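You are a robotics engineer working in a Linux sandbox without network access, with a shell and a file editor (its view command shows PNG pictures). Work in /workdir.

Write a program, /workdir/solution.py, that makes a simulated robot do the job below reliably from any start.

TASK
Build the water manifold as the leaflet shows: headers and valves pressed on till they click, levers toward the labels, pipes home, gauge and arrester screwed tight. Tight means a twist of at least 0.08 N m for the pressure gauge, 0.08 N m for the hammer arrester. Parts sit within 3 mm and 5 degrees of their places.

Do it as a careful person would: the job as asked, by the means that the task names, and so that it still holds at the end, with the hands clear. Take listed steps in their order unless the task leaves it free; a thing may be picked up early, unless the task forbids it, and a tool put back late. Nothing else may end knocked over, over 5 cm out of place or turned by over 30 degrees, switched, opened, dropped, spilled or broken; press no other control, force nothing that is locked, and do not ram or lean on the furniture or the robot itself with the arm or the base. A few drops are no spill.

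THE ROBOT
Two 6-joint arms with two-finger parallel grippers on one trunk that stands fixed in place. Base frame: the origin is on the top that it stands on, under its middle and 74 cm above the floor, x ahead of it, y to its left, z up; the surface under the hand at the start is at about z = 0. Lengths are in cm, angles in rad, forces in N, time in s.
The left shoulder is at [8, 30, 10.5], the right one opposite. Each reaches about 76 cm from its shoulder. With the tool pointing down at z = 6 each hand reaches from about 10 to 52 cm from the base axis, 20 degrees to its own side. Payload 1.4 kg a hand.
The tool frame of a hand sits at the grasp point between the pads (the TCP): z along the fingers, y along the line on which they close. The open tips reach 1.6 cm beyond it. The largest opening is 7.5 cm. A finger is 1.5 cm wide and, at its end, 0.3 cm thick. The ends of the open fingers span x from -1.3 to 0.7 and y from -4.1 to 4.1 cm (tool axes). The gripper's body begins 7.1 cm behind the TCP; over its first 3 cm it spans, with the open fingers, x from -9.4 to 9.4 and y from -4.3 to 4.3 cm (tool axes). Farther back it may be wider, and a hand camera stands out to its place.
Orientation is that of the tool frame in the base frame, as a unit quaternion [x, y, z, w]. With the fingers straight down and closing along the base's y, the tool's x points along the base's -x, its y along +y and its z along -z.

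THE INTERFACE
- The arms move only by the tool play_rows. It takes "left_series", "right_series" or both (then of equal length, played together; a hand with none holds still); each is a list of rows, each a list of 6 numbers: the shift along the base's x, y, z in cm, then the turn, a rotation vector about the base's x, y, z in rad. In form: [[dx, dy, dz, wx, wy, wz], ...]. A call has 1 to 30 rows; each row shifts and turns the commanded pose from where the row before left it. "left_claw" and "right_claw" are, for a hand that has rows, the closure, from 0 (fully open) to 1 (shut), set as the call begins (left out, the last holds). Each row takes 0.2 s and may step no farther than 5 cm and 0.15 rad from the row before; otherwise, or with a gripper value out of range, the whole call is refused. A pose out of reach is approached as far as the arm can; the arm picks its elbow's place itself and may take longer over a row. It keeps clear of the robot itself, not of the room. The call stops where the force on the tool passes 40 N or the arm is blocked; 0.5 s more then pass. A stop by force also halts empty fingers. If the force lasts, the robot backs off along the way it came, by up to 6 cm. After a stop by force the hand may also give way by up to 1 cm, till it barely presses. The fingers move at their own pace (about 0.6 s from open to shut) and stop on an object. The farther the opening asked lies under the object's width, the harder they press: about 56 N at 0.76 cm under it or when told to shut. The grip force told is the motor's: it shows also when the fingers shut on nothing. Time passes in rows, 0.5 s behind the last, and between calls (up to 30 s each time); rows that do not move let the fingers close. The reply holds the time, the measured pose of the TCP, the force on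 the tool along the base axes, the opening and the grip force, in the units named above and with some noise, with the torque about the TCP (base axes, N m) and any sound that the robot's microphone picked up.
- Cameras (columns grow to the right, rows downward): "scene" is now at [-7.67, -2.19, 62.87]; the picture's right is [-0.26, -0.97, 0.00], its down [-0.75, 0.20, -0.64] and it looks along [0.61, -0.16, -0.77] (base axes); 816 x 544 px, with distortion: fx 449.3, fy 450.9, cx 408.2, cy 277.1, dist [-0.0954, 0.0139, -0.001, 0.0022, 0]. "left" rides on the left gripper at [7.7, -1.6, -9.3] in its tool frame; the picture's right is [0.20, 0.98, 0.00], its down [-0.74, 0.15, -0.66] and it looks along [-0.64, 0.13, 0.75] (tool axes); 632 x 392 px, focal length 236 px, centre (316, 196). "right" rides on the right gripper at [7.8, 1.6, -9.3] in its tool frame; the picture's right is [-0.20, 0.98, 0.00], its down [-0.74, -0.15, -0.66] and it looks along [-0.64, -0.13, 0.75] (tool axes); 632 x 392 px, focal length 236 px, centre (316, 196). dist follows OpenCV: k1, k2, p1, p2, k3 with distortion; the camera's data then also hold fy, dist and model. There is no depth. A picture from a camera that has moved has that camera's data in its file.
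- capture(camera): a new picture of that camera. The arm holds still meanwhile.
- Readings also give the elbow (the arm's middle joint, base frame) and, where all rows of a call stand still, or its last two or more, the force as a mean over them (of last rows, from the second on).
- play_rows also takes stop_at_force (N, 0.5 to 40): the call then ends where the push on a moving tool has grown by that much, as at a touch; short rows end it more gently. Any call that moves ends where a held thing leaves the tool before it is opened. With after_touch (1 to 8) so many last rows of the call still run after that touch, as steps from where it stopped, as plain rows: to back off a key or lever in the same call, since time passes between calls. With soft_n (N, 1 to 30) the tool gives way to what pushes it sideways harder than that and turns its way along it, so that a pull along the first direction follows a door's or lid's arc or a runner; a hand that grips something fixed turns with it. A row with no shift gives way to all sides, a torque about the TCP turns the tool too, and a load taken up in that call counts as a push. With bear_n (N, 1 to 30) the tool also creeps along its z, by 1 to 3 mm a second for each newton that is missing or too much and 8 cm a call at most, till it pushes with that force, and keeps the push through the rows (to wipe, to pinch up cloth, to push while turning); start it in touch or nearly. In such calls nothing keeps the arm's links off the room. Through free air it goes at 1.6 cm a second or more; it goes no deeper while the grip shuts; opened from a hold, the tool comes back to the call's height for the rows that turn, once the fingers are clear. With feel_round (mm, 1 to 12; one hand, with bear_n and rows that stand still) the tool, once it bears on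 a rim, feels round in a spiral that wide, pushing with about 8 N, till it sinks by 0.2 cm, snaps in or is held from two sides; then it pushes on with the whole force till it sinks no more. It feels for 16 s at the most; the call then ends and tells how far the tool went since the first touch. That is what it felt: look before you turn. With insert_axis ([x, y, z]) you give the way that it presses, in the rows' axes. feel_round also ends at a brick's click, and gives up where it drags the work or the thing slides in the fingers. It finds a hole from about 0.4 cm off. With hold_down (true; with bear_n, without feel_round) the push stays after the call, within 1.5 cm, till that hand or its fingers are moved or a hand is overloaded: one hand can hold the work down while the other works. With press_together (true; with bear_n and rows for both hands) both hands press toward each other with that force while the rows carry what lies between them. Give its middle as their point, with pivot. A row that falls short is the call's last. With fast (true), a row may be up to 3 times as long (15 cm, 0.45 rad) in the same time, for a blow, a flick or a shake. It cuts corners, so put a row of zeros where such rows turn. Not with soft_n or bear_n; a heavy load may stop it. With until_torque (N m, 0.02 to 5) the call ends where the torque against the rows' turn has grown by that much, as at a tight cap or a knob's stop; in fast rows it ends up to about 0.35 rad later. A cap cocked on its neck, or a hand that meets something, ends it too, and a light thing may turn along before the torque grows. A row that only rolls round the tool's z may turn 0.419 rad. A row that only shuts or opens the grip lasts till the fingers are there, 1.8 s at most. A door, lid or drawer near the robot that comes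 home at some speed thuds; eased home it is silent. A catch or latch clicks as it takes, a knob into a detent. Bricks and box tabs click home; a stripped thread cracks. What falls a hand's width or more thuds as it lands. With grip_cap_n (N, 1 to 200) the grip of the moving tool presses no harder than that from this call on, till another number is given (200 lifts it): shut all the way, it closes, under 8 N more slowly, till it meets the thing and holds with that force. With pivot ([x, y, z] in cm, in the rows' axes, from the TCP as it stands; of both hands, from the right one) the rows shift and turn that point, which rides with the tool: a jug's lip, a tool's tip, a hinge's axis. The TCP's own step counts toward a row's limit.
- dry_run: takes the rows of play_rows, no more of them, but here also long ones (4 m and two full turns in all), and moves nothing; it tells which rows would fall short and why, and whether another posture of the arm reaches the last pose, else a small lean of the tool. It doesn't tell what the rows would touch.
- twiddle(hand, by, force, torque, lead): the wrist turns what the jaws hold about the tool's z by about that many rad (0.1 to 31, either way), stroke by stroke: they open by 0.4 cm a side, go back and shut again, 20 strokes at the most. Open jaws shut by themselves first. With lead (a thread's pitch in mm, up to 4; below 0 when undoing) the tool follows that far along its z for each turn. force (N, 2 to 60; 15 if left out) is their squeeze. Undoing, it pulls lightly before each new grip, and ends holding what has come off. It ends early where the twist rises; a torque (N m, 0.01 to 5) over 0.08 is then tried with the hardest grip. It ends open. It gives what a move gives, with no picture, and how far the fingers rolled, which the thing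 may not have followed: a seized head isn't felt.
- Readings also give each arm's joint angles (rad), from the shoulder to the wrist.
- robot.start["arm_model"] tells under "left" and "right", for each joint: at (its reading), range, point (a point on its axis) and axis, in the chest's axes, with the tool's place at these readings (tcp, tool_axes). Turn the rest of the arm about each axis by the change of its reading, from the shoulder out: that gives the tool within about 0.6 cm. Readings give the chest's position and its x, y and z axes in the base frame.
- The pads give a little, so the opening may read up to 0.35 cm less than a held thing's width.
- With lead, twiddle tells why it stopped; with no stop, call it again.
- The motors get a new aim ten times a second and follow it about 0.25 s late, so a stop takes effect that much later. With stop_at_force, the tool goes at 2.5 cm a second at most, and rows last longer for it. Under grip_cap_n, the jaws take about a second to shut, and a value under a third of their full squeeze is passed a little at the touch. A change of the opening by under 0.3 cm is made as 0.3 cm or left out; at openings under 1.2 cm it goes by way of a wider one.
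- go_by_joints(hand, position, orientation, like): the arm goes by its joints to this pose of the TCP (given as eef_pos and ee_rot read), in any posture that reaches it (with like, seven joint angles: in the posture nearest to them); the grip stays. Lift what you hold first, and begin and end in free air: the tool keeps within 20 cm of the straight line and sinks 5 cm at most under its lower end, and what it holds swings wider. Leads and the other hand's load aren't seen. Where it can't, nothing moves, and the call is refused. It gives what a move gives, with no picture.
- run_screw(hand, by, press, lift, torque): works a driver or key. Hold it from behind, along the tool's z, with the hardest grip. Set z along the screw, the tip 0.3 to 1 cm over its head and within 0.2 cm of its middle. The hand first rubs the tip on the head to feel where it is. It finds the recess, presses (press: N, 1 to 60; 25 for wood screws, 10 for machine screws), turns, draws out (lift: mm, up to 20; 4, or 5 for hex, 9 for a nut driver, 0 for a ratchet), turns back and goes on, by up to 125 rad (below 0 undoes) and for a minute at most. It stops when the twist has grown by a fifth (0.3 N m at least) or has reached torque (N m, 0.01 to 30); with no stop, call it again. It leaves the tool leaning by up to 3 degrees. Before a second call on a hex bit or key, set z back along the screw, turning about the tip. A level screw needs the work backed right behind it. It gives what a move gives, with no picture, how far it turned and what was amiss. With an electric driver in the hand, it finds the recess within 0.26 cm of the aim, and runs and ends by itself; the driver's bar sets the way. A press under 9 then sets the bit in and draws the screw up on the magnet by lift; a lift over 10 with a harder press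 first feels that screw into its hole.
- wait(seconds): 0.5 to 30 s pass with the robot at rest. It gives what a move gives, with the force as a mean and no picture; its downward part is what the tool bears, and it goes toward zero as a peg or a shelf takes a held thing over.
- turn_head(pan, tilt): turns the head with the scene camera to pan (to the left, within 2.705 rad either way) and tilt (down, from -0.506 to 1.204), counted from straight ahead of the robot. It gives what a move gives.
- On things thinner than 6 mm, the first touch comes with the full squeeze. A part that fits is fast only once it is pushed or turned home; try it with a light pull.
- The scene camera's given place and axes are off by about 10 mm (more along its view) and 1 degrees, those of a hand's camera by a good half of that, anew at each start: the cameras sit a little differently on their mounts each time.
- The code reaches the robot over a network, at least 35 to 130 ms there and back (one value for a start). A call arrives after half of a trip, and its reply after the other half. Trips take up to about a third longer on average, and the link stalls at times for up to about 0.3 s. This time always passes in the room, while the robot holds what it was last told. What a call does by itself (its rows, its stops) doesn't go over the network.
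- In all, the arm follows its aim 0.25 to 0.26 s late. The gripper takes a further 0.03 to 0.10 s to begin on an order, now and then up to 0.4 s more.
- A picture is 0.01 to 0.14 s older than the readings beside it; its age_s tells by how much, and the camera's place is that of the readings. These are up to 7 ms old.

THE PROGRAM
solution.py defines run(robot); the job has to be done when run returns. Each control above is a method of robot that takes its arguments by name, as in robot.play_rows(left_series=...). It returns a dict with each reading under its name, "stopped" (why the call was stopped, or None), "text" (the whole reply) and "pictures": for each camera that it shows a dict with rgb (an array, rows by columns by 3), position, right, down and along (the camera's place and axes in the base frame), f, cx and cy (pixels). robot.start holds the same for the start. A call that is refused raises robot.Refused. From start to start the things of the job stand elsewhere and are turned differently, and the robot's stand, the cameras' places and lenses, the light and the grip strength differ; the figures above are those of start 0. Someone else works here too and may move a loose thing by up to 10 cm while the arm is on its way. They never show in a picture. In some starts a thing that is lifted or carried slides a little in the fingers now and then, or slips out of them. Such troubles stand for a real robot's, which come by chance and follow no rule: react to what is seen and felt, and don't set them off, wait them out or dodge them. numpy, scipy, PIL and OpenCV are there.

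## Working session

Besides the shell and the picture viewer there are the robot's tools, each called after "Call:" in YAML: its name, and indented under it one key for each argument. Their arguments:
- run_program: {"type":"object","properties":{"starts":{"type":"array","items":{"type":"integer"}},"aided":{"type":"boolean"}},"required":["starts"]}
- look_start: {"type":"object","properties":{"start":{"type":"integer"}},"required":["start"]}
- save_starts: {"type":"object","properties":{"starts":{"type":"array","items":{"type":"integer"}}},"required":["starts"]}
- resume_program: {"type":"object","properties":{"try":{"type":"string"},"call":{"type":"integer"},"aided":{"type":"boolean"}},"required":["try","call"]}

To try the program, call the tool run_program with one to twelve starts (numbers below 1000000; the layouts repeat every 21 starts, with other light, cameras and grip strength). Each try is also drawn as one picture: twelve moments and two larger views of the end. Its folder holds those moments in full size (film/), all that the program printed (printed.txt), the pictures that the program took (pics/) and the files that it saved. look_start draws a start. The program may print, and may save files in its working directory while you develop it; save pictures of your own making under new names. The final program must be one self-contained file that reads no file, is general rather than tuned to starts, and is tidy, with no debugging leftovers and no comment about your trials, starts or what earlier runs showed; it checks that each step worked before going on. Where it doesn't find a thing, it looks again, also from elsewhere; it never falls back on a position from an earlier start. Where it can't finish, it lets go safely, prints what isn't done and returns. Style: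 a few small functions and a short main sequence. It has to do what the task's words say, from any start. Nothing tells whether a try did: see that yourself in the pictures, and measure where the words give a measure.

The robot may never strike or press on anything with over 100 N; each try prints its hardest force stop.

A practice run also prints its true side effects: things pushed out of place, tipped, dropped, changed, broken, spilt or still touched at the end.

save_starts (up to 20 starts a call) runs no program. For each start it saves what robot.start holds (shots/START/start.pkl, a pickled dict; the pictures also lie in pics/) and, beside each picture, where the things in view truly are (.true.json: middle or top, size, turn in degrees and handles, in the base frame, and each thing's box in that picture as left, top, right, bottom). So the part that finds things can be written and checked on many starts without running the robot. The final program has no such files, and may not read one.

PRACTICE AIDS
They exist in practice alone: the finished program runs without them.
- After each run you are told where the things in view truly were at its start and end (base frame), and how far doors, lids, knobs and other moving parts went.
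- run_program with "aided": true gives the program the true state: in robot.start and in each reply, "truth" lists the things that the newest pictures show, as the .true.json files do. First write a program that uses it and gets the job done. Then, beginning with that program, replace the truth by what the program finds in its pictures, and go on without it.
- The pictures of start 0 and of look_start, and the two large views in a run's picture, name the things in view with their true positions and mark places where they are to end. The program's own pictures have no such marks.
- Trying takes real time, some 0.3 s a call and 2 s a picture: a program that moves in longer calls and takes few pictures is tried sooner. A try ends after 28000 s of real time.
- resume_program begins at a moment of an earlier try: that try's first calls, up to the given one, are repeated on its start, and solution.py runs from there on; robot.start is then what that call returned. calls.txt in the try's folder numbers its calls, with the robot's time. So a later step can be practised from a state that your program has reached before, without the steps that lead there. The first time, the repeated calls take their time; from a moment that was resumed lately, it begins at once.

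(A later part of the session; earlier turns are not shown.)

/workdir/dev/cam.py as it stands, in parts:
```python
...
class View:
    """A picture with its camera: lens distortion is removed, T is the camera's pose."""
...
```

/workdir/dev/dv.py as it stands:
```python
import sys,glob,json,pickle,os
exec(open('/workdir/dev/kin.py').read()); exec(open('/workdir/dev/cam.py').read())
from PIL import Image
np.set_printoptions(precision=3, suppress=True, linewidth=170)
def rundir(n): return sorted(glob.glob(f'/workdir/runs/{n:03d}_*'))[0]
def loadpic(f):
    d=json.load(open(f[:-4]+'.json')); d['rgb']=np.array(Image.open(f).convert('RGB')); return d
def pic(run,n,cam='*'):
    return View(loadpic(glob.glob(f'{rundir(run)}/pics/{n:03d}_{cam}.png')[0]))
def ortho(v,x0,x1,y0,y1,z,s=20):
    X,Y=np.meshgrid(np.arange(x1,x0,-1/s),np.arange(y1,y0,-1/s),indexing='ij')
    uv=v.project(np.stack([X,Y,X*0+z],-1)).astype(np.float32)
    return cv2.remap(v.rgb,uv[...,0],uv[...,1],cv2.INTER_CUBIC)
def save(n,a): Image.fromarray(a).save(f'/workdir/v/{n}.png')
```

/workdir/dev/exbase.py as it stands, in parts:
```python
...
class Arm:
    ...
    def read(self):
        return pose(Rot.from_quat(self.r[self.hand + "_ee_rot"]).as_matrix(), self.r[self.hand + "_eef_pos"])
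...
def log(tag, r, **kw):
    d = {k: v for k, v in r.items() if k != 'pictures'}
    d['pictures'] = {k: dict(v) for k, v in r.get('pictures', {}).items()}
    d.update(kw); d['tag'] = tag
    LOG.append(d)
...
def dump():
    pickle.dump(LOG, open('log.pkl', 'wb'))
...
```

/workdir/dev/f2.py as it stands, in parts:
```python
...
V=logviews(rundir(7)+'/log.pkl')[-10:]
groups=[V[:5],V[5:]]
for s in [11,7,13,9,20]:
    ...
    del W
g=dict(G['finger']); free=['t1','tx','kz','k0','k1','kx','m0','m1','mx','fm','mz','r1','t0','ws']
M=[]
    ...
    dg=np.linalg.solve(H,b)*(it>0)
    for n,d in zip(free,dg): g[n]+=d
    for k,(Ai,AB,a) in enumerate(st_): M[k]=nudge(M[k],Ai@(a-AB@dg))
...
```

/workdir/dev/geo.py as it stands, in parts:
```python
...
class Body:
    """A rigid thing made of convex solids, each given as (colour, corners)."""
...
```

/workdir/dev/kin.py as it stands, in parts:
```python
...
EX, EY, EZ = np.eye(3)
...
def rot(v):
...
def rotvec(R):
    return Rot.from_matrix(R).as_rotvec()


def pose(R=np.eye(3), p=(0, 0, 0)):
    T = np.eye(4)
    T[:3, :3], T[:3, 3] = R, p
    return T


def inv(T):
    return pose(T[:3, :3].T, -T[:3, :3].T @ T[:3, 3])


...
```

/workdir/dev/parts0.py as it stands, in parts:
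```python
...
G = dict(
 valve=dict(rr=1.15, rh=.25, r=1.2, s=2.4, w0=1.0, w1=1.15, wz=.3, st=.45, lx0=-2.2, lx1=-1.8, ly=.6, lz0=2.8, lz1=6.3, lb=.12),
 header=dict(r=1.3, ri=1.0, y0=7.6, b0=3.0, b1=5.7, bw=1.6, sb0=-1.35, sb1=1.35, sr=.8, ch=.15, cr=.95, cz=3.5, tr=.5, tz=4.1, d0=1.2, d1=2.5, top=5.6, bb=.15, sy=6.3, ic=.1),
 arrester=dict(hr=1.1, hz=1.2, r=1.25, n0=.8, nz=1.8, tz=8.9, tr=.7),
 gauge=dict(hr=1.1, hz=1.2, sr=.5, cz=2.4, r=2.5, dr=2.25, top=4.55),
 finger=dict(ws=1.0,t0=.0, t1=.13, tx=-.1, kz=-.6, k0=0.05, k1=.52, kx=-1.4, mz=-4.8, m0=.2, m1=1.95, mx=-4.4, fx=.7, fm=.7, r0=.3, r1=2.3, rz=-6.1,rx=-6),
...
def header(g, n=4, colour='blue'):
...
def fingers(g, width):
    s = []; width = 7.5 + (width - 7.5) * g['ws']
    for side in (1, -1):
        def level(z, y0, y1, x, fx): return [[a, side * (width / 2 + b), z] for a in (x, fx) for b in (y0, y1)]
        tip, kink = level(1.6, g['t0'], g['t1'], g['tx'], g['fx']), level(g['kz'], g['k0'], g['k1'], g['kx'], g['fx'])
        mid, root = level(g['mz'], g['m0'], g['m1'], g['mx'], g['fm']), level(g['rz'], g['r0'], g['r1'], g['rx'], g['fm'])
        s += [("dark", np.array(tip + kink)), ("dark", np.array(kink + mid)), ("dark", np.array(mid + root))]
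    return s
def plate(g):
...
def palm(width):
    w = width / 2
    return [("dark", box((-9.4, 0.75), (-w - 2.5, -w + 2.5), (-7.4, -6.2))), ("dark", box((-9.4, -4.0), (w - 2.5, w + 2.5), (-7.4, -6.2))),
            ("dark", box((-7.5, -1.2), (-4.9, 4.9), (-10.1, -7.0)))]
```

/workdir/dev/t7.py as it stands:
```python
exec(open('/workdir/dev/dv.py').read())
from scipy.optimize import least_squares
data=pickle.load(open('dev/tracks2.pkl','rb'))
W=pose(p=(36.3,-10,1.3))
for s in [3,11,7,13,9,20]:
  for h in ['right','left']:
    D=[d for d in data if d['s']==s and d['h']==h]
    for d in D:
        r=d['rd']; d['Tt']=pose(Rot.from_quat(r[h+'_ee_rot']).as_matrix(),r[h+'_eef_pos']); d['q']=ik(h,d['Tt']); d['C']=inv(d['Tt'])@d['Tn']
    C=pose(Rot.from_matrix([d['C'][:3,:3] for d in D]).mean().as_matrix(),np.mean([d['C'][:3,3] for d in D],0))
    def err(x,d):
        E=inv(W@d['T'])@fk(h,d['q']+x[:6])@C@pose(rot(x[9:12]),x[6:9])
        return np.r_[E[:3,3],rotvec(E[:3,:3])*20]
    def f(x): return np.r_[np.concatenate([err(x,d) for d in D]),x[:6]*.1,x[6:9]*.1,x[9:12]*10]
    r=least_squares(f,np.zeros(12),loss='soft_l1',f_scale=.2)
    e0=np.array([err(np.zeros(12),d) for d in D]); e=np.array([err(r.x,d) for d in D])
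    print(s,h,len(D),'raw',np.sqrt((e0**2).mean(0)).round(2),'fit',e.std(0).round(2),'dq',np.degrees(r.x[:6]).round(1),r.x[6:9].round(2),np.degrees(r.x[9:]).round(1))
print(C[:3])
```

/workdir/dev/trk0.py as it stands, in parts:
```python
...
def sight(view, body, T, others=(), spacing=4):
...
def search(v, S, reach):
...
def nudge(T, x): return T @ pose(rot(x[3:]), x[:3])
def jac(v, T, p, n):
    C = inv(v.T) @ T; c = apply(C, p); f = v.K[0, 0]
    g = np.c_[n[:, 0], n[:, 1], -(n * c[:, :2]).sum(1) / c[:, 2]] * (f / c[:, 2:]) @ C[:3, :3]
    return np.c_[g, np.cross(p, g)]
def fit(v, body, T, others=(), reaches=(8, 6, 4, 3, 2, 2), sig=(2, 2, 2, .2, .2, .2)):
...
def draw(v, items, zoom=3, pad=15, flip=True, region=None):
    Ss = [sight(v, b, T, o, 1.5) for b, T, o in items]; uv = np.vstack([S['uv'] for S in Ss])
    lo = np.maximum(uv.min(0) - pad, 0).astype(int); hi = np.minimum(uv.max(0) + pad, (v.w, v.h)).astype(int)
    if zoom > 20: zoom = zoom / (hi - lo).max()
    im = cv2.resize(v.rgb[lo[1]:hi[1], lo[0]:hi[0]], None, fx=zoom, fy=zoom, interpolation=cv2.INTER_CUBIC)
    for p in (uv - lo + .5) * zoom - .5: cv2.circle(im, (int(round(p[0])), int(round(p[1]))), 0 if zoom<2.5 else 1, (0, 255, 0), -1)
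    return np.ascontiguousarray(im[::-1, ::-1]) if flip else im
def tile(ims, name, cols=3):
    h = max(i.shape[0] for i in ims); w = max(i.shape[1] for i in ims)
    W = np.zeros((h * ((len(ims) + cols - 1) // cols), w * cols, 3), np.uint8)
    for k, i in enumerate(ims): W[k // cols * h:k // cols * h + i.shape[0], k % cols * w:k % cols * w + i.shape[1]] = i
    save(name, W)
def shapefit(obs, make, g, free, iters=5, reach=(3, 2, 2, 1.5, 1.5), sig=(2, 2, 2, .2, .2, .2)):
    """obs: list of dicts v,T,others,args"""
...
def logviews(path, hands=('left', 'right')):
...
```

View /workdir/v/a.png

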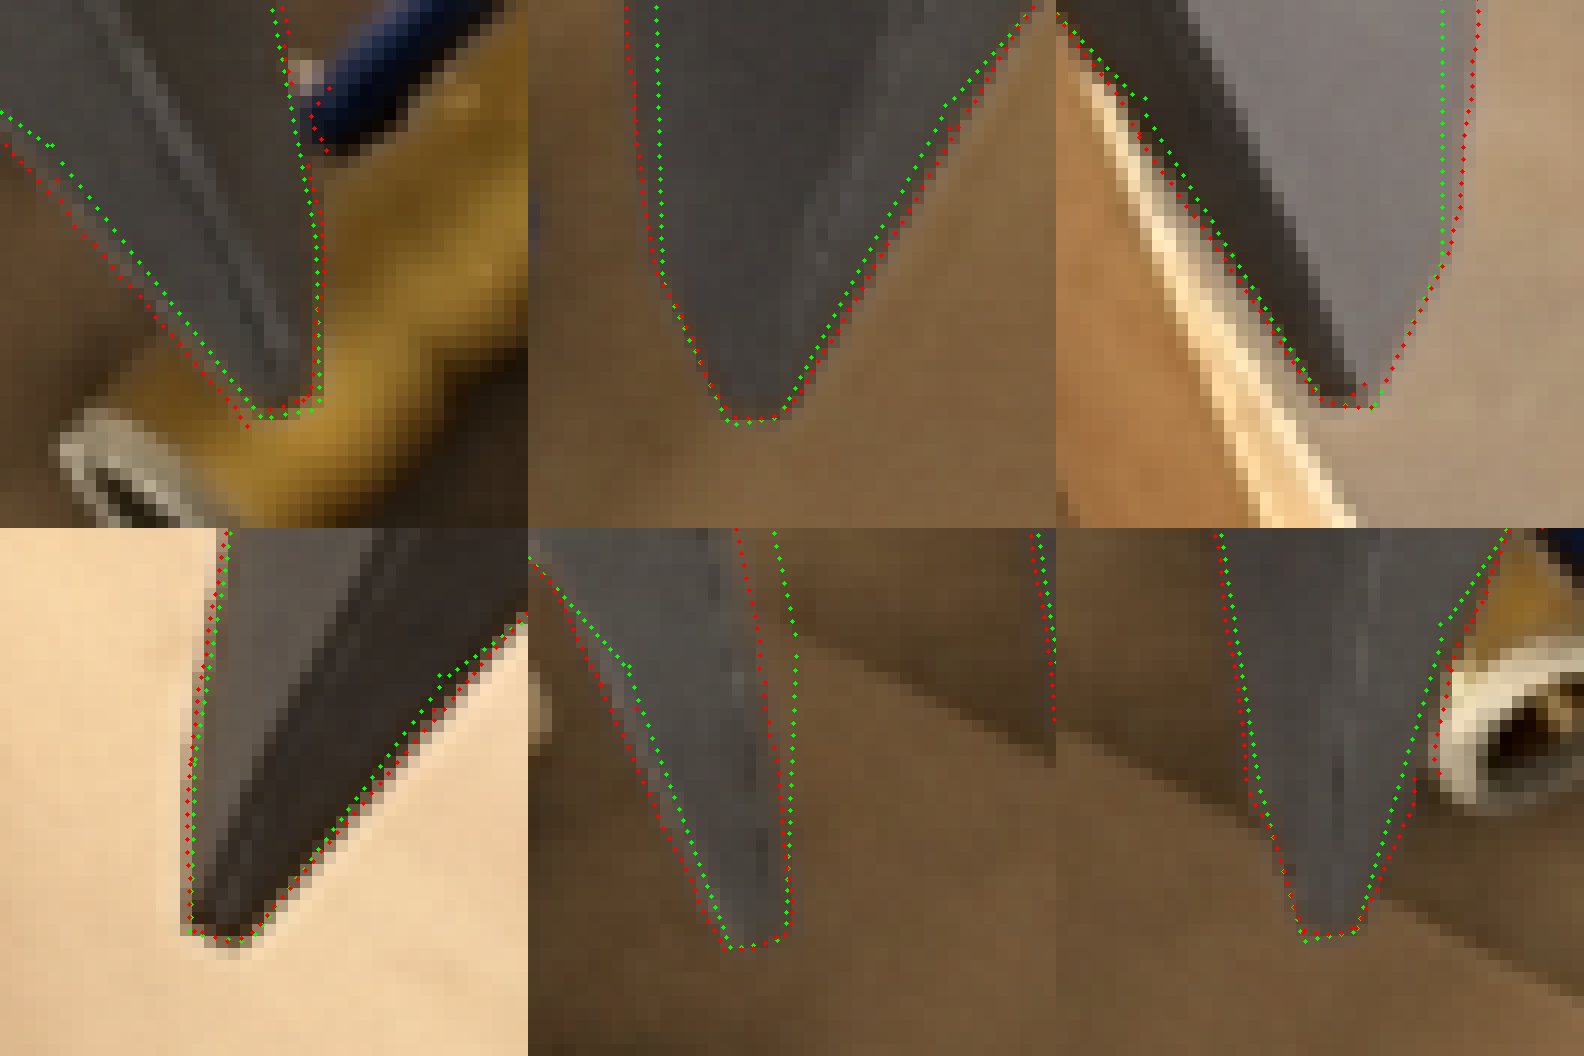

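```bash
cd /workdir; python3 - <<'E'
s=open('dev/f2.py').read()
s=s.replace("groups=[V[:5],V[5:]]","groups=[V[:4],V[5:9]]").replace("    for n,d in zip(free,dg): g[n]+=d","    print(np.mean(rr).round(3),dg)\n    for n,d in zip(free,dg): g[n]+=d")
s=s.replace("free=['t1','tx','kz','k0','k1','kx','m0','m1','mx','fm','mz','r1','t0','ws']","g.update(t1=.28,k1=.6,kx=-1.6,k0=0);free=['t1','tx','kz','k0','k1','kx','m0','m1','mx','t0','ws']")
open('dev/f2.py','w').write(s)
E
python3 dev/f2.py
```

```text
1.315 [ 0.  0.  0. -0. -0.  0. -0.  0. -0.  0. -0.]
1.173 [ 0.004  0.009  0.049 -0.028 -0.058  0.018 -0.006  0.086 -0.252 -0.006 -0.007]
1.06 [-0.012 -0.025  0.031 -0.028 -0.036  0.014  0.008  0.059 -0.263 -0.008 -0.005]
0.923 [-0.009 -0.054  0.022 -0.017 -0.016  0.012  0.005  0.037 -0.179 -0.007 -0.003]
0.79 [-0.007 -0.029  0.03  -0.015 -0.01  -0.001  0.013  0.03  -0.19  -0.011 -0.002]
0.707 [-0.011 -0.026  0.034 -0.007 -0.005 -0.023  0.008  0.029 -0.161 -0.012 -0.002]
0.649 [ 0.001 -0.025  0.022 -0.004 -0.001 -0.029 -0.001  0.016 -0.094 -0.01  -0.001]
0.598 [-0.006 -0.016  0.021 -0.003 -0.001 -0.036  0.004  0.02  -0.1   -0.011 -0.001]
0.555 [-0.007 -0.012  0.02  -0.    -0.004 -0.05   0.003  0.014 -0.096 -0.007 -0.001]
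0.518 [-0.005 -0.019  0.023  0.002 -0.008 -0.06  -0.     0.011 -0.081 -0.004 -0.001]
0.484 [ 0.001 -0.014  0.019  0.006 -0.011 -0.055  0.003 -0.    -0.066 -0.    -0.   ]
0.453 [-0.    -0.009  0.013  0.007 -0.009 -0.048  0.005  0.    -0.057  0.     0.   ]
[0.36 0.41 0.64 0.36 0.41 0.38 0.71 0.28 0.42 0.33 0.65 0.49] {'ws': 0.976, 't0': -0.075, 't1': 0.229, 'tx': -0.319, 'kz': -0.317, 'k0': -0.088, 'k1': 0.441, 'kx': -1.858, 'mz': -4.8, 'm0': 0.241, 'm1': 2.251, 'mx': -5.94, 'fx': 0.7, 'fm': 0.7, 'r0': 0.3, 'r1': 2.3, 'rz': -6.1, 'rx': -6.0}
right [ 7.778  1.612 -9.307] [ 7.832  1.384 -9.139] [ 0.235  0.071 -0.245]
left [ 7.742 -1.542 -9.404] [ 7.393 -1.705 -9.265] [ 0.134  0.63  -0.427]
right [ 7.73   1.6   -9.319] [ 7.775  1.439 -8.236] [-1.133  0.09   0.503]
left [ 7.653 -1.611 -9.379] [ 6.601 -1.506 -8.256] [ 0.39  -0.058 -0.24 ]
right [ 7.778  1.628 -9.358] [ 7.506  2.14  -8.638] [ 0.052  0.321 -0.088]
left [ 7.72  -1.672 -9.391] [ 7.288 -1.917 -8.452] [0.027 0.394 0.149]
right [ 7.729  1.595 -9.336] [ 7.812  1.577 -8.625] [-0.688 -0.155  0.91 ]
left [ 7.733 -1.582 -9.378] [ 7.614 -1.416 -8.65 ] [-0.225  0.45   0.275]
right [ 7.723  1.653 -9.329] [ 7.366  1.246 -8.343] [-0.267  0.042  0.382]
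left [ 7.691 -1.733 -9.393] [ 8.814 -1.638 -9.385] [ 0.023  0.485 -0.131]
right [ 7.759  1.609 -9.348] [ 7.602  2.078 -8.585] [ 0.161 -0.16   0.315]
left [ 7.669 -1.726 -9.371] [ 7.821 -1.686 -9.643] [-0.311  0.132  0.06 ]Traceback (most recent call last):
  File "/workdir/dev/f2.py", line 33, in <module>
    tile([draw(v,[(Body(fingers(g,v.width)),M[k],[(Body(palm(v.width)),M[k])])],560) for k,v in [(0,V[0]),(0,V[2]),(0,V[4]),(1,V[5]),(1,V[7]),(4,groups[4][0])]],'a')
          ~~~~^^^^^^^^^^^^^^^^^^^^^^^^^^^^^^^^^^^^^^^^^^^^^^^^^^^^^^^^^^^^^^^^^^^^^^
  File "<string>", line 57, in draw
    return umr_minimum(a, axis, None, out, keepdims, initial, where)
ValueError: zero-size array to reduction operation minimum which has no identity
```

```bash
cd /workdir; cat > dev/f3.py <<'E'
exec(open('/workdir/dev/trk0.py').read())
from scipy.optimize import least_squares
V=logviews(rundir(7)+'/log.pkl')[-10:]
groups=[V[:4],V[5:9]]
for s in [11,7,13,9,20]:
    W=logviews(f'runs/006_start{s}/log.pkl')
    for h in ('right','left'): groups.append([v for v in W if v.hand==h][2::9])
    del W
g=dict(G['finger']); g.update(t1=.28,k1=.6,kx=-1.6,k0=0,mx=-4.8,m1=2.05); free=['t1','tx','kz','k0','k1','kx','m0','m1','mx','t0','ws']
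M=[]
for gr in groups:
    C=pose(Rot.from_matrix([(inv(v.tool)@v.T)[:3,:3] for v in gr]).mean().as_matrix(),np.mean([(inv(v.tool)@v.T)[:3,3] for v in gr],0))
    for v in gr: v.T=C
    v=gr[0]; M.append(fit(v,Body(fingers(g,v.width)),np.eye(4),[(Body(palm(v.width)),np.eye(4))],reaches=(16,12,10,8,6,4,3),sig=(1,1,1,.002,.002,.002))[0])
sig=np.array([1,1,1,.007,.007,.007])
for it,reach in enumerate([6,6,5,5,4,4,4,3,3,3,2,2]):
    rows=[];N=len(groups)*6+len(free)
    for k,gr in enumerate(groups):
        for v in gr:
            B=Body(fingers(g,v.width)); dV=[(np.vstack([p for _,p in fingers({**g,n:g[n]+1e-3},v.width)])-B.verts)/1e-3 for n in free]
            S=sight(v,B,M[k],[(Body(palm(v.width)),M[k])],1.5); off,st=search(v,S,reach); J=jac(v,M[k],S['p'],S['n'])
            A=np.zeros((len(off),N)); A[:,6*k:6*k+6]=J; A[:,-len(free):]=np.array([((d[S['e'][:,0]]*(1-S['t'])+d[S['e'][:,1]]*S['t'])*J[:,:3]).sum(1) for d in dV]).T
            rows.append(np.c_[A,off,(st>.15)*(S['p'][:,2]>-3.6)*(.3+1.5*(S['p'][:,2]>1.55)),0*off+k])
    R=np.vstack(rows); A,off,w0,kk=R[:,:-3],R[:,-3],R[:,-2],R[:,-1]
    P=np.r_[np.tile(2/sig**2,len(groups)),np.full(len(free),30.)]; d=np.r_[np.concatenate([np.r_[m[:3,3],rotvec(m[:3,:3])] for m in M]),np.zeros(len(free))]; x=np.zeros(N)
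    for j in range(10):
        w=w0/(1+((off-A@x)/(reach/4))**2); x=np.linalg.solve(A.T@(w[:,None]*A)+np.diag(P),A.T@(w*off)-P*d)
    for n,dd in zip(free,x[-len(free):]): g[n]+=dd
    for k in range(len(groups)): M[k]=nudge(M[k],x[6*k:6*k+6])
print(np.round([np.median(abs(off[(kk==k)&(w0>0)])) for k in range(len(groups))],2),{k:round(float(x),3) for k,x in g.items()})
for k,gr in enumerate(groups): print(gr[0].hand,(inv(M[k])@gr[0].T)[:3,3]-gr[0].T[:3,3],np.degrees(rotvec(M[k][:3,:3])))
tile([draw(v,[(Body(fingers(g,v.width)),M[k],[(Body(palm(v.width)),M[k])])],560) for k,v in [(0,V[0]),(0,V[2]),(0,V[3]),(1,V[5]),(9,groups[9][0]),(2,groups[2][0])]],'a')
E
python3 dev/f3.py
```

```text
[0.3  0.26 0.35 0.28 0.31 0.32 0.39 0.25 0.39 0.21 0.4  0.41] {'ws': 1.031, 't0': 0.132, 't1': 0.455, 'tx': -0.409, 'kz': -0.321, 'k0': 0.127, 'k1': 0.666, 'kx': -2.035, 'mz': -4.8, 'm0': 0.488, 'm1': 2.348, 'mx': -6.316, 'fx': 0.7, 'fm': 0.7, 'r0': 0.3, 'r1': 2.3, 'rz': -6.1, 'rx': -6.0}
right [ 0.403 -0.18  -0.433] [ 0.255 -0.106 -0.103]
left [-0.039 -0.282 -0.522] [ 0.169  0.27  -0.332]
right [ 0.316 -0.049  0.784] [-0.644  0.118  0.062]
left [-0.756  0.035  0.614] [ 0.273 -0.106 -0.264]
right [0.064 0.614 0.119] [ 0.088  0.078 -0.01 ]
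left [-0.114 -0.321  0.332] [-0.065  0.073  0.04 ]
right [0.27  0.203 0.643] [-0.18   0.173 -0.021]
left [0.193 0.117 0.111] [-0.285  0.036  0.151]
right [-0.031 -0.317  0.473] [-0.229 -0.067  0.266]
left [ 1.503  0.    -0.656] [ 0.044  0.139 -0.151]
right [0.112 0.673 0.491] [ 0.311  0.096 -0.211]
left [-0.189  0.469  0.2  ] [-0.065 -0.19  -0.31 ]
```

View /workdir/v/a.png

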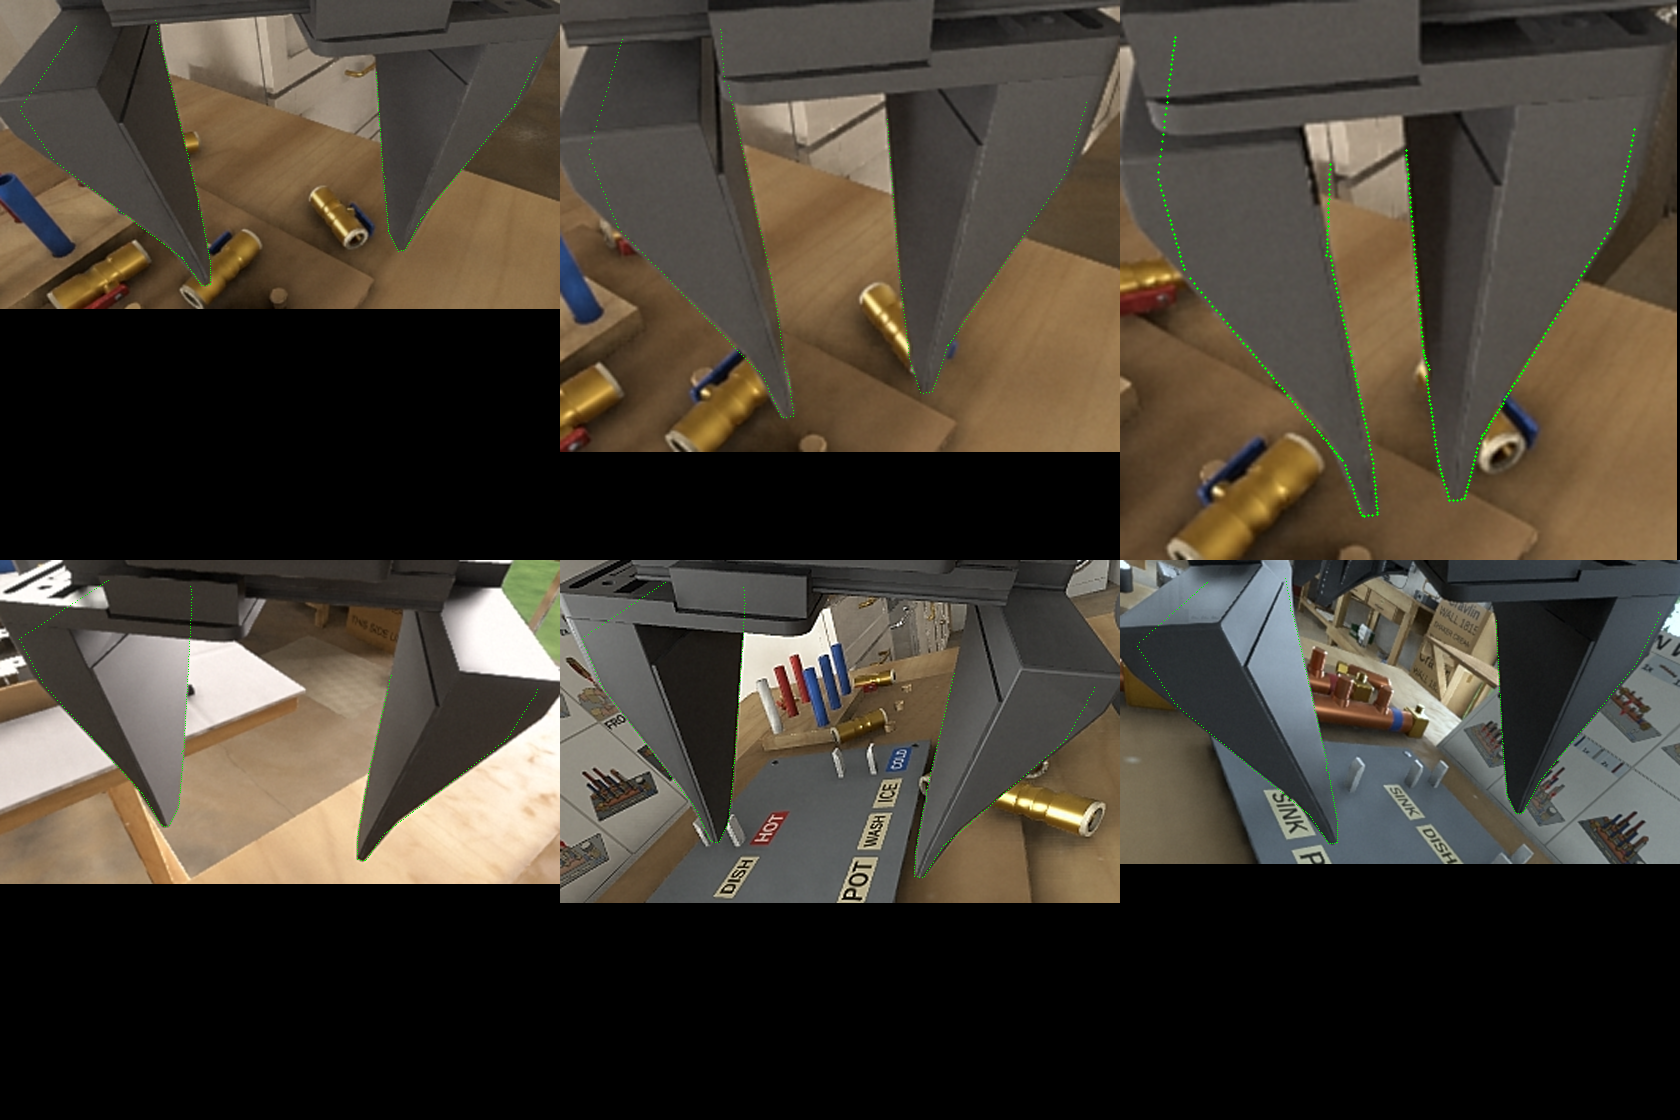

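```bash
cd /workdir; sed -i "s/g.update(t1=.28,k1=.6,kx=-1.6,k0=0,mx=-4.8,m1=2.05); free=\['t1','tx','kz','k0','k1','kx','m0','m1','mx','t0','ws'\]/g.update(t1=.3,tx=-.35,kz=-.3,k1=.55,kx=-1.9,k0=0,mx=-6.3,m1=2.3,m0=.35,mz=-5.2,r1=2.45,r0=.45,rx=-7.5); free=['t1','tx','kz','k0','k1','kx','m0','m1','mx','t0']/" dev/f3.py; python3 dev/f3.py
```

```text
[0.31 0.23 0.26 0.23 0.26 0.28 0.33 0.25 0.33 0.22 0.33 0.38] {'ws': 1.0, 't0': 0.015, 't1': 0.311, 'tx': -0.426, 'kz': -0.741, 'k0': 0.03, 'k1': 0.665, 'kx': -2.372, 'mz': -5.2, 'm0': 0.424, 'm1': 2.455, 'mx': -6.721, 'fx': 0.7, 'fm': 0.7, 'r0': 0.45, 'r1': 2.45, 'rz': -6.1, 'rx': -7.5}
right [ 0.171 -0.24  -0.09 ] [ 0.291 -0.125 -0.046]
left [-0.248 -0.232 -0.163] [ 0.21   0.309 -0.342]
right [ 0.087 -0.072  1.097] [-0.739  0.124  0.025]
left [-0.952  0.086  0.925] [ 0.268 -0.124 -0.277]
right [-0.15   0.545  0.448] [0.1   0.083 0.003]
left [-0.317 -0.256  0.668] [-0.074  0.158  0.022]
right [0.047 0.163 0.954] [-0.234  0.159 -0.042]
left [-0.021  0.163  0.455] [-0.287  0.116  0.154]
right [-0.253 -0.356  0.784] [-0.234 -0.107  0.271]
left [ 1.246  0.079 -0.306] [-0.023  0.123 -0.227]
right [-0.113  0.603  0.802] [ 0.341  0.055 -0.213]
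left [-0.396  0.525  0.515] [-0.132 -0.251 -0.349]
```

```bash
cd /workdir; sed -i "s/finger=dict(.*/finger=dict(ws=1.0,t0=.0, t1=.3, tx=-.43, kz=-.74, k0=0.03, k1=.66, kx=-2.37, mz=-5.2, m0=.42, m1=2.45, mx=-6.7, fx=.7, fm=.7, r0=.45, r1=2.45, rz=-6.1,rx=-7.7),/" dev/parts0.py; cat > dev/f4.py <<'E'
exec(open('/workdir/dev/trk0.py').read())
B=Body(fingers(G['finger'],7.5)); Pm=Body(palm(7.5)); out=[]
for s in range(40):
    r=pickle.load(open(f'shots/{s}/start.pkl','rb'))
    for h in ('left','right'):
        v=View(r['pictures'][h]); v.K[:2,2]+=(-.19,.4); T=pose(Rot.from_quat(r[h+'_ee_rot']).as_matrix(),r[h+'_eef_pos']); v.T=inv(T)@v.T
        best=max((fit(v,B,pose(p=p),[(Pm,pose(p=p))],reaches=(16,12,8,6,4,3,2,2),sig=(1,1,1,.005,.005,.005)) for p in [(0,0,0),(.6,0,-.6),(-.6,0,.6),(0,0,-1)]),key=lambda x:x[1])
        out.append([h=='left',best[1],*((inv(best[0])@v.T)[:3,3]-v.T[:3,3]),*v.T[:3,3],*rotvec(v.T[:3,:3])])
out=np.array(out); print(np.sort(out[:,1]).round(2))
for k in (0,1): o=out[(out[:,0]==k)&(out[:,1]>.45)]; print(len(o),o[:,2:].mean(0),o[:,2:].std(0))
E
python3 dev/f4.py; python3 dev/t7.py | cut -c1-12,100-200
```

```text
[0.48 0.61 0.63 0.63 0.65 0.65 0.67 0.67 0.67 0.69 0.69 0.7  0.7  0.7  0.71 0.71 0.71 0.72 0.72 0.73 0.73 0.73 0.73 0.73 0.74 0.74 0.74 0.74 0.74 0.75 0.75 0.75 0.75
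 0.75 0.75 0.76 0.76 0.76 0.76 0.76 0.76 0.77 0.77 0.77 0.77 0.78 0.78 0.78 0.78 0.78 0.78 0.79 0.79 0.79 0.8  0.8  0.8  0.8  0.8  0.8  0.81 0.81 0.81 0.82 0.82 0.82
 0.82 0.82 0.83 0.83 0.83 0.83 0.83 0.83 0.84 0.84 0.84 0.84 0.85 0.85]
40 [ 0.061  0.003  0.18   7.747  1.601 -9.306 -0.515 -0.633  1.69 ] [0.562 0.361 0.532 0.024 0.028 0.014 0.002 0.001 0.001]
40 [-0.018  0.103  0.212  7.742 -1.611 -9.403 -0.599 -0.488  1.304] [0.624 0.344 0.543 0.057 0.047 0.035 0.001 0.001 0.001]
3 right 26 r.3 -2.4 -0.2 -0.1] [-0.26  0.27 -0.36] [-0. -0.  0.]
3 left 23 ra8  1.1  1.  -3.5] [-0.37  0.3   0.34] [-0.4  0.1  0.1]
11 right 21 0.9 -1.   0.4 -4.4] [ 0.03 -0.82  1.09] [-0.1 -0.9 -0.7]
11 left 19 r.2 -5.5  2.3  1.8] [-0.09  0.44  0.98] [-0.1 -0.3 -0.3]
7 right 24 r.8  6.7 -0.8 -2.8] [ 0.3  -0.34  1.46] [0.4 0.  0. ]
7 left 23 ra3 -3.1  0.9 -0.9] [-0.39 -0.05  0.61] [-0.4 -0.4 -0.3]
13 right 26 1.  -0.8  0.2 -2.6] [ 0.16 -0.59  0.8 ] [-0.2 -0.3 -0.3]
13 left 25 r.4 -1.9 -0.7  0.2] [ 0.16 -0.2   0.47] [-0.6 -0.5 -0.4]
9 right 22 r.8 -4.5 -2.6  4.8] [-0.29  0.3   0.1 ] [ 0.1 -0.2 -0.2]
9 left 22 ra6 -0.1  0.5 -1.1] [ 0.18 -0.89 -0.67] [-0.5 -0.2 -0.2]
20 right 26 3.2 -4.4  1.2  0.8] [ 0.54 -0.18  0.18] [0.1 0.3 0.2]
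20 left 25 r.2 -1.   2.8 -2.2] [ 0.29 -0.11  0.96] [-0.4 -0.6 -0.5]
[[ 0.206 -0.
 [ 0.979  0.
 [-0.001 -0.
```

```bash
cd /workdir; cat > dev/g1.py <<'E'
exec(open('/workdir/dev/trk0.py').read())
data=pickle.load(open('dev/tracks2.pkl','rb'))
FB=Body(fingers(G['finger'],7.5)+palm(7.5)); F0=Body(fingers(G['finger'],7.5)); Pm=Body(palm(7.5))
views=[]
for s in [3,11,7,13,9,20]:
    L=pickle.load(open(f'runs/006_start{s}/log.pkl','rb')); M={}
    for d in data:
        if d['s']!=s: continue
        h=d['h']; v=View(L[d['i']]['pictures'][h]); v.K[:2,2]+=(-.19,.4); r=d['rd']; v.start=s; v.hand=h
        v.tool=pose(Rot.from_quat(r[h+'_ee_rot']).as_matrix(),r[h+'_eef_pos'])
        if h not in M:
            v.T=inv(v.tool)@v.T
            best=max((fit(v,F0,pose(p=p),[(Pm,pose(p=p))],reaches=(16,12,8,6,4,3,2,2),sig=(1,1,1,.005,.005,.005)) for p in [(0,0,0),(.6,0,-.6),(-.6,0,.6),(0,0,-1)]),key=lambda x:x[1])
            M[h]=inv(v.T)@best[0]
        v.T=d['T']; v.grip=M[h]; views.append(v)
    del L
obs=[dict(v=v,T=np.eye(4),others=[(FB,v.T@v.grip)]) for v in views[::3]]
g=shapefit(obs,plate,G['plate'],list(G['plate']),iters=7,reach=(5,4,3,3,2,2,1.5))
B=Body(plate(g))
for v in views: T,v.score=fit(v,B,np.eye(4),[(FB,v.T@v.grip)],(2,2)); v.T=inv(T)@v.T
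print(np.percentile([v.score for v in views],[0,10,50,90]))
pickle.dump([v.__dict__ for v in views],open('dev/views6.pkl','wb'))
tile([draw(v,[(B,np.eye(4),[(FB,v.T@v.grip)])],800) for v in views[3:200:50]],'a',2)
E
time python3 dev/g1.py
```

```text
res 0.146 {'fx': -7.345, 'bx': 2.687, 'y0': 8.806, 'lw': 4.659, 'lh': 1.862, 'cy': -14.006, 'hy': -2.992, 'cw': 4.953, 'chh': 1.975, 'cx': -3.538, 'hx': 6.491, 'c1': 10.974, 'c2': -11.947, 'h2': -0.931, 'pw': 0.572, 'p0': 1.453, 'pt': 0.508, 'pz': 2.131, 'pt2': 2.724, 'p2': 1.703}
[0.842 0.891 0.932 0.964]
real	0m13.288s
user	0m20.106s
sys	0m0.760s
```

View /workdir/v/a.png

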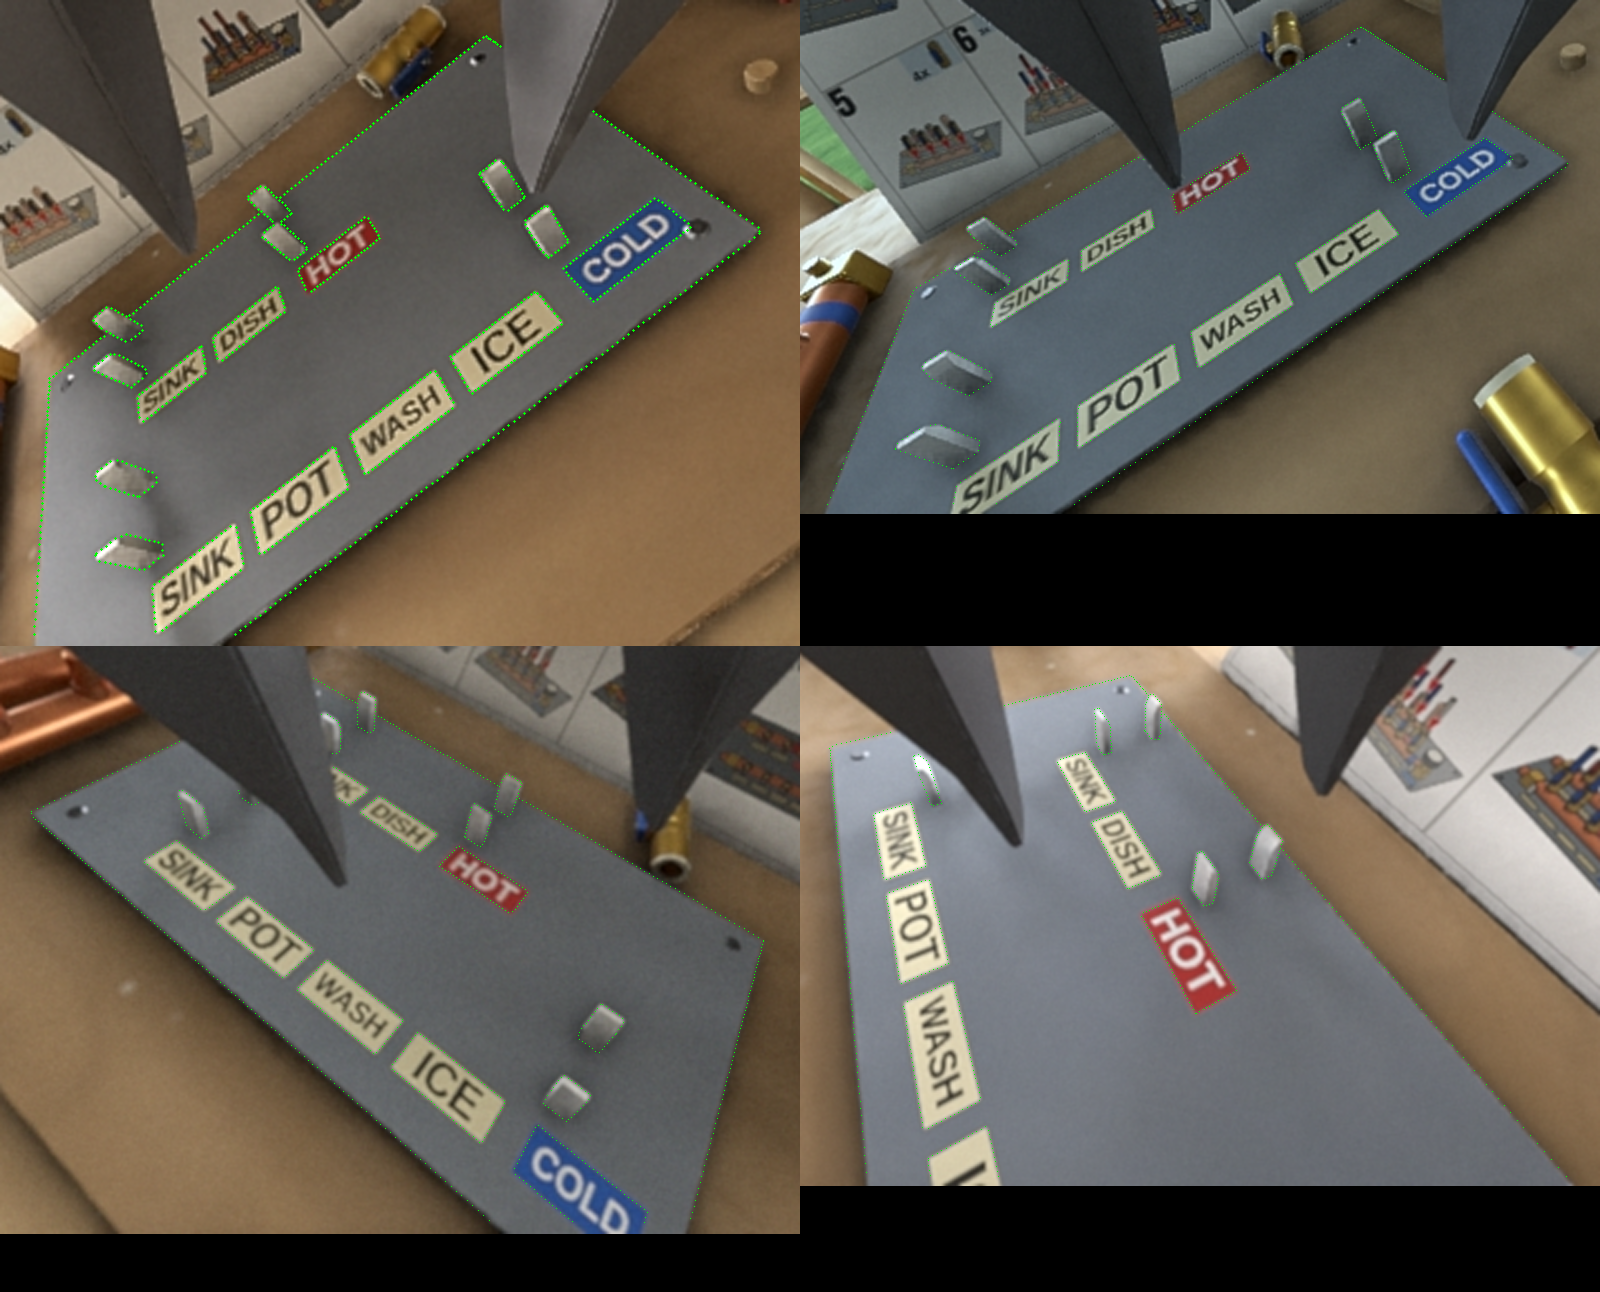

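```bash
cd /workdir; sed -i "s/ plate=dict(.*/ plate=dict(fx=-7.3, bx=2.7, y0=8.8, lw=4.65, lh=1.85, cy=-14.0, hy=-3.0, cw=4.95, chh=1.97, cx=-3.5, hx=6.5, c1=11.0, c2=-12.0, h2=-1.0, pw=.58, p0=1.45, pt=.5, pz=2.13, pt2=2.72, p2=1.7),/" dev/parts0.py
cat >> dev/trk0.py <<'E'
def views6():
    out=[]
    for d in pickle.load(open('/workdir/dev/views6.pkl','rb')):
        v=View.__new__(View); v.__dict__=d; out.append(v)
    return out
def truth(s):
    return {(t['name'],tuple(t['centre'])):t for f in glob.glob(f'/workdir/shots/{s}/pics/*.true.json') for t in json.load(open(f))['things']}.values()
FB=Body(fingers(G['finger'],7.5)+palm(7.5)); F0=Body(fingers(G['finger'],7.5)); Pm=Body(palm(7.5))
E
cat > dev/g2.py <<'E'
exec(open('/workdir/dev/trk0.py').read())
V=views6(); g=G['header']; B=Body(header(g)); obs=[]
for v in V:
    t=[t for t in truth(v.start) if t['name']=='cold water header'][0]
    T=pose(rot(EZ*np.radians(t['yaw']+90)),np.array(t['centre'])-(36.3,-10,1.3))@pose(p=-B.mid)
    o=[(FB,v.T@v.grip)]; S=sight(v,B,T,o)
    if len(S['p'])>150 and v.start!=13:
        T1,s=fit(v,B,T,o,(6,5,4,3,2),sig=(.3,.3,.3,.02,.02,.02)); obs.append(dict(v=v,T=T1,T0=T,others=o,n=len(S['p']),sig=(.1,.1,.1,.003,.003,.003)))
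print(len(obs),[(o['v'].start,o['n']) for o in obs])
tile([draw(o['v'],[(B,o['T0'],o['others'])],800) for o in sorted(obs,key=lambda o:-o['n'])[:8:2]],'a',2)
E
time python3 dev/g2.py
```

```text
0 []Traceback (most recent call last):
  File "/workdir/dev/g2.py", line 10, in <module>
    tile([draw(o['v'],[(B,o['T0'],o['others'])],800) for o in sorted(obs,key=lambda o:-o['n'])[:8:2]],'a',2)
    ~~~~^^^^^^^^^^^^^^^^^^^^^^^^^^^^^^^^^^^^^^^^^^^^^^^^^^^^^^^^^^^^^^^^^^^^^^^^^^^^^^^^^^^^^^^^^^^^^^^^^^^^
  File "<string>", line 63, in tile
ValueError: max() iterable argument is empty

real	0m1.305s
user	0m1.869s
sys	0m0.322s
```

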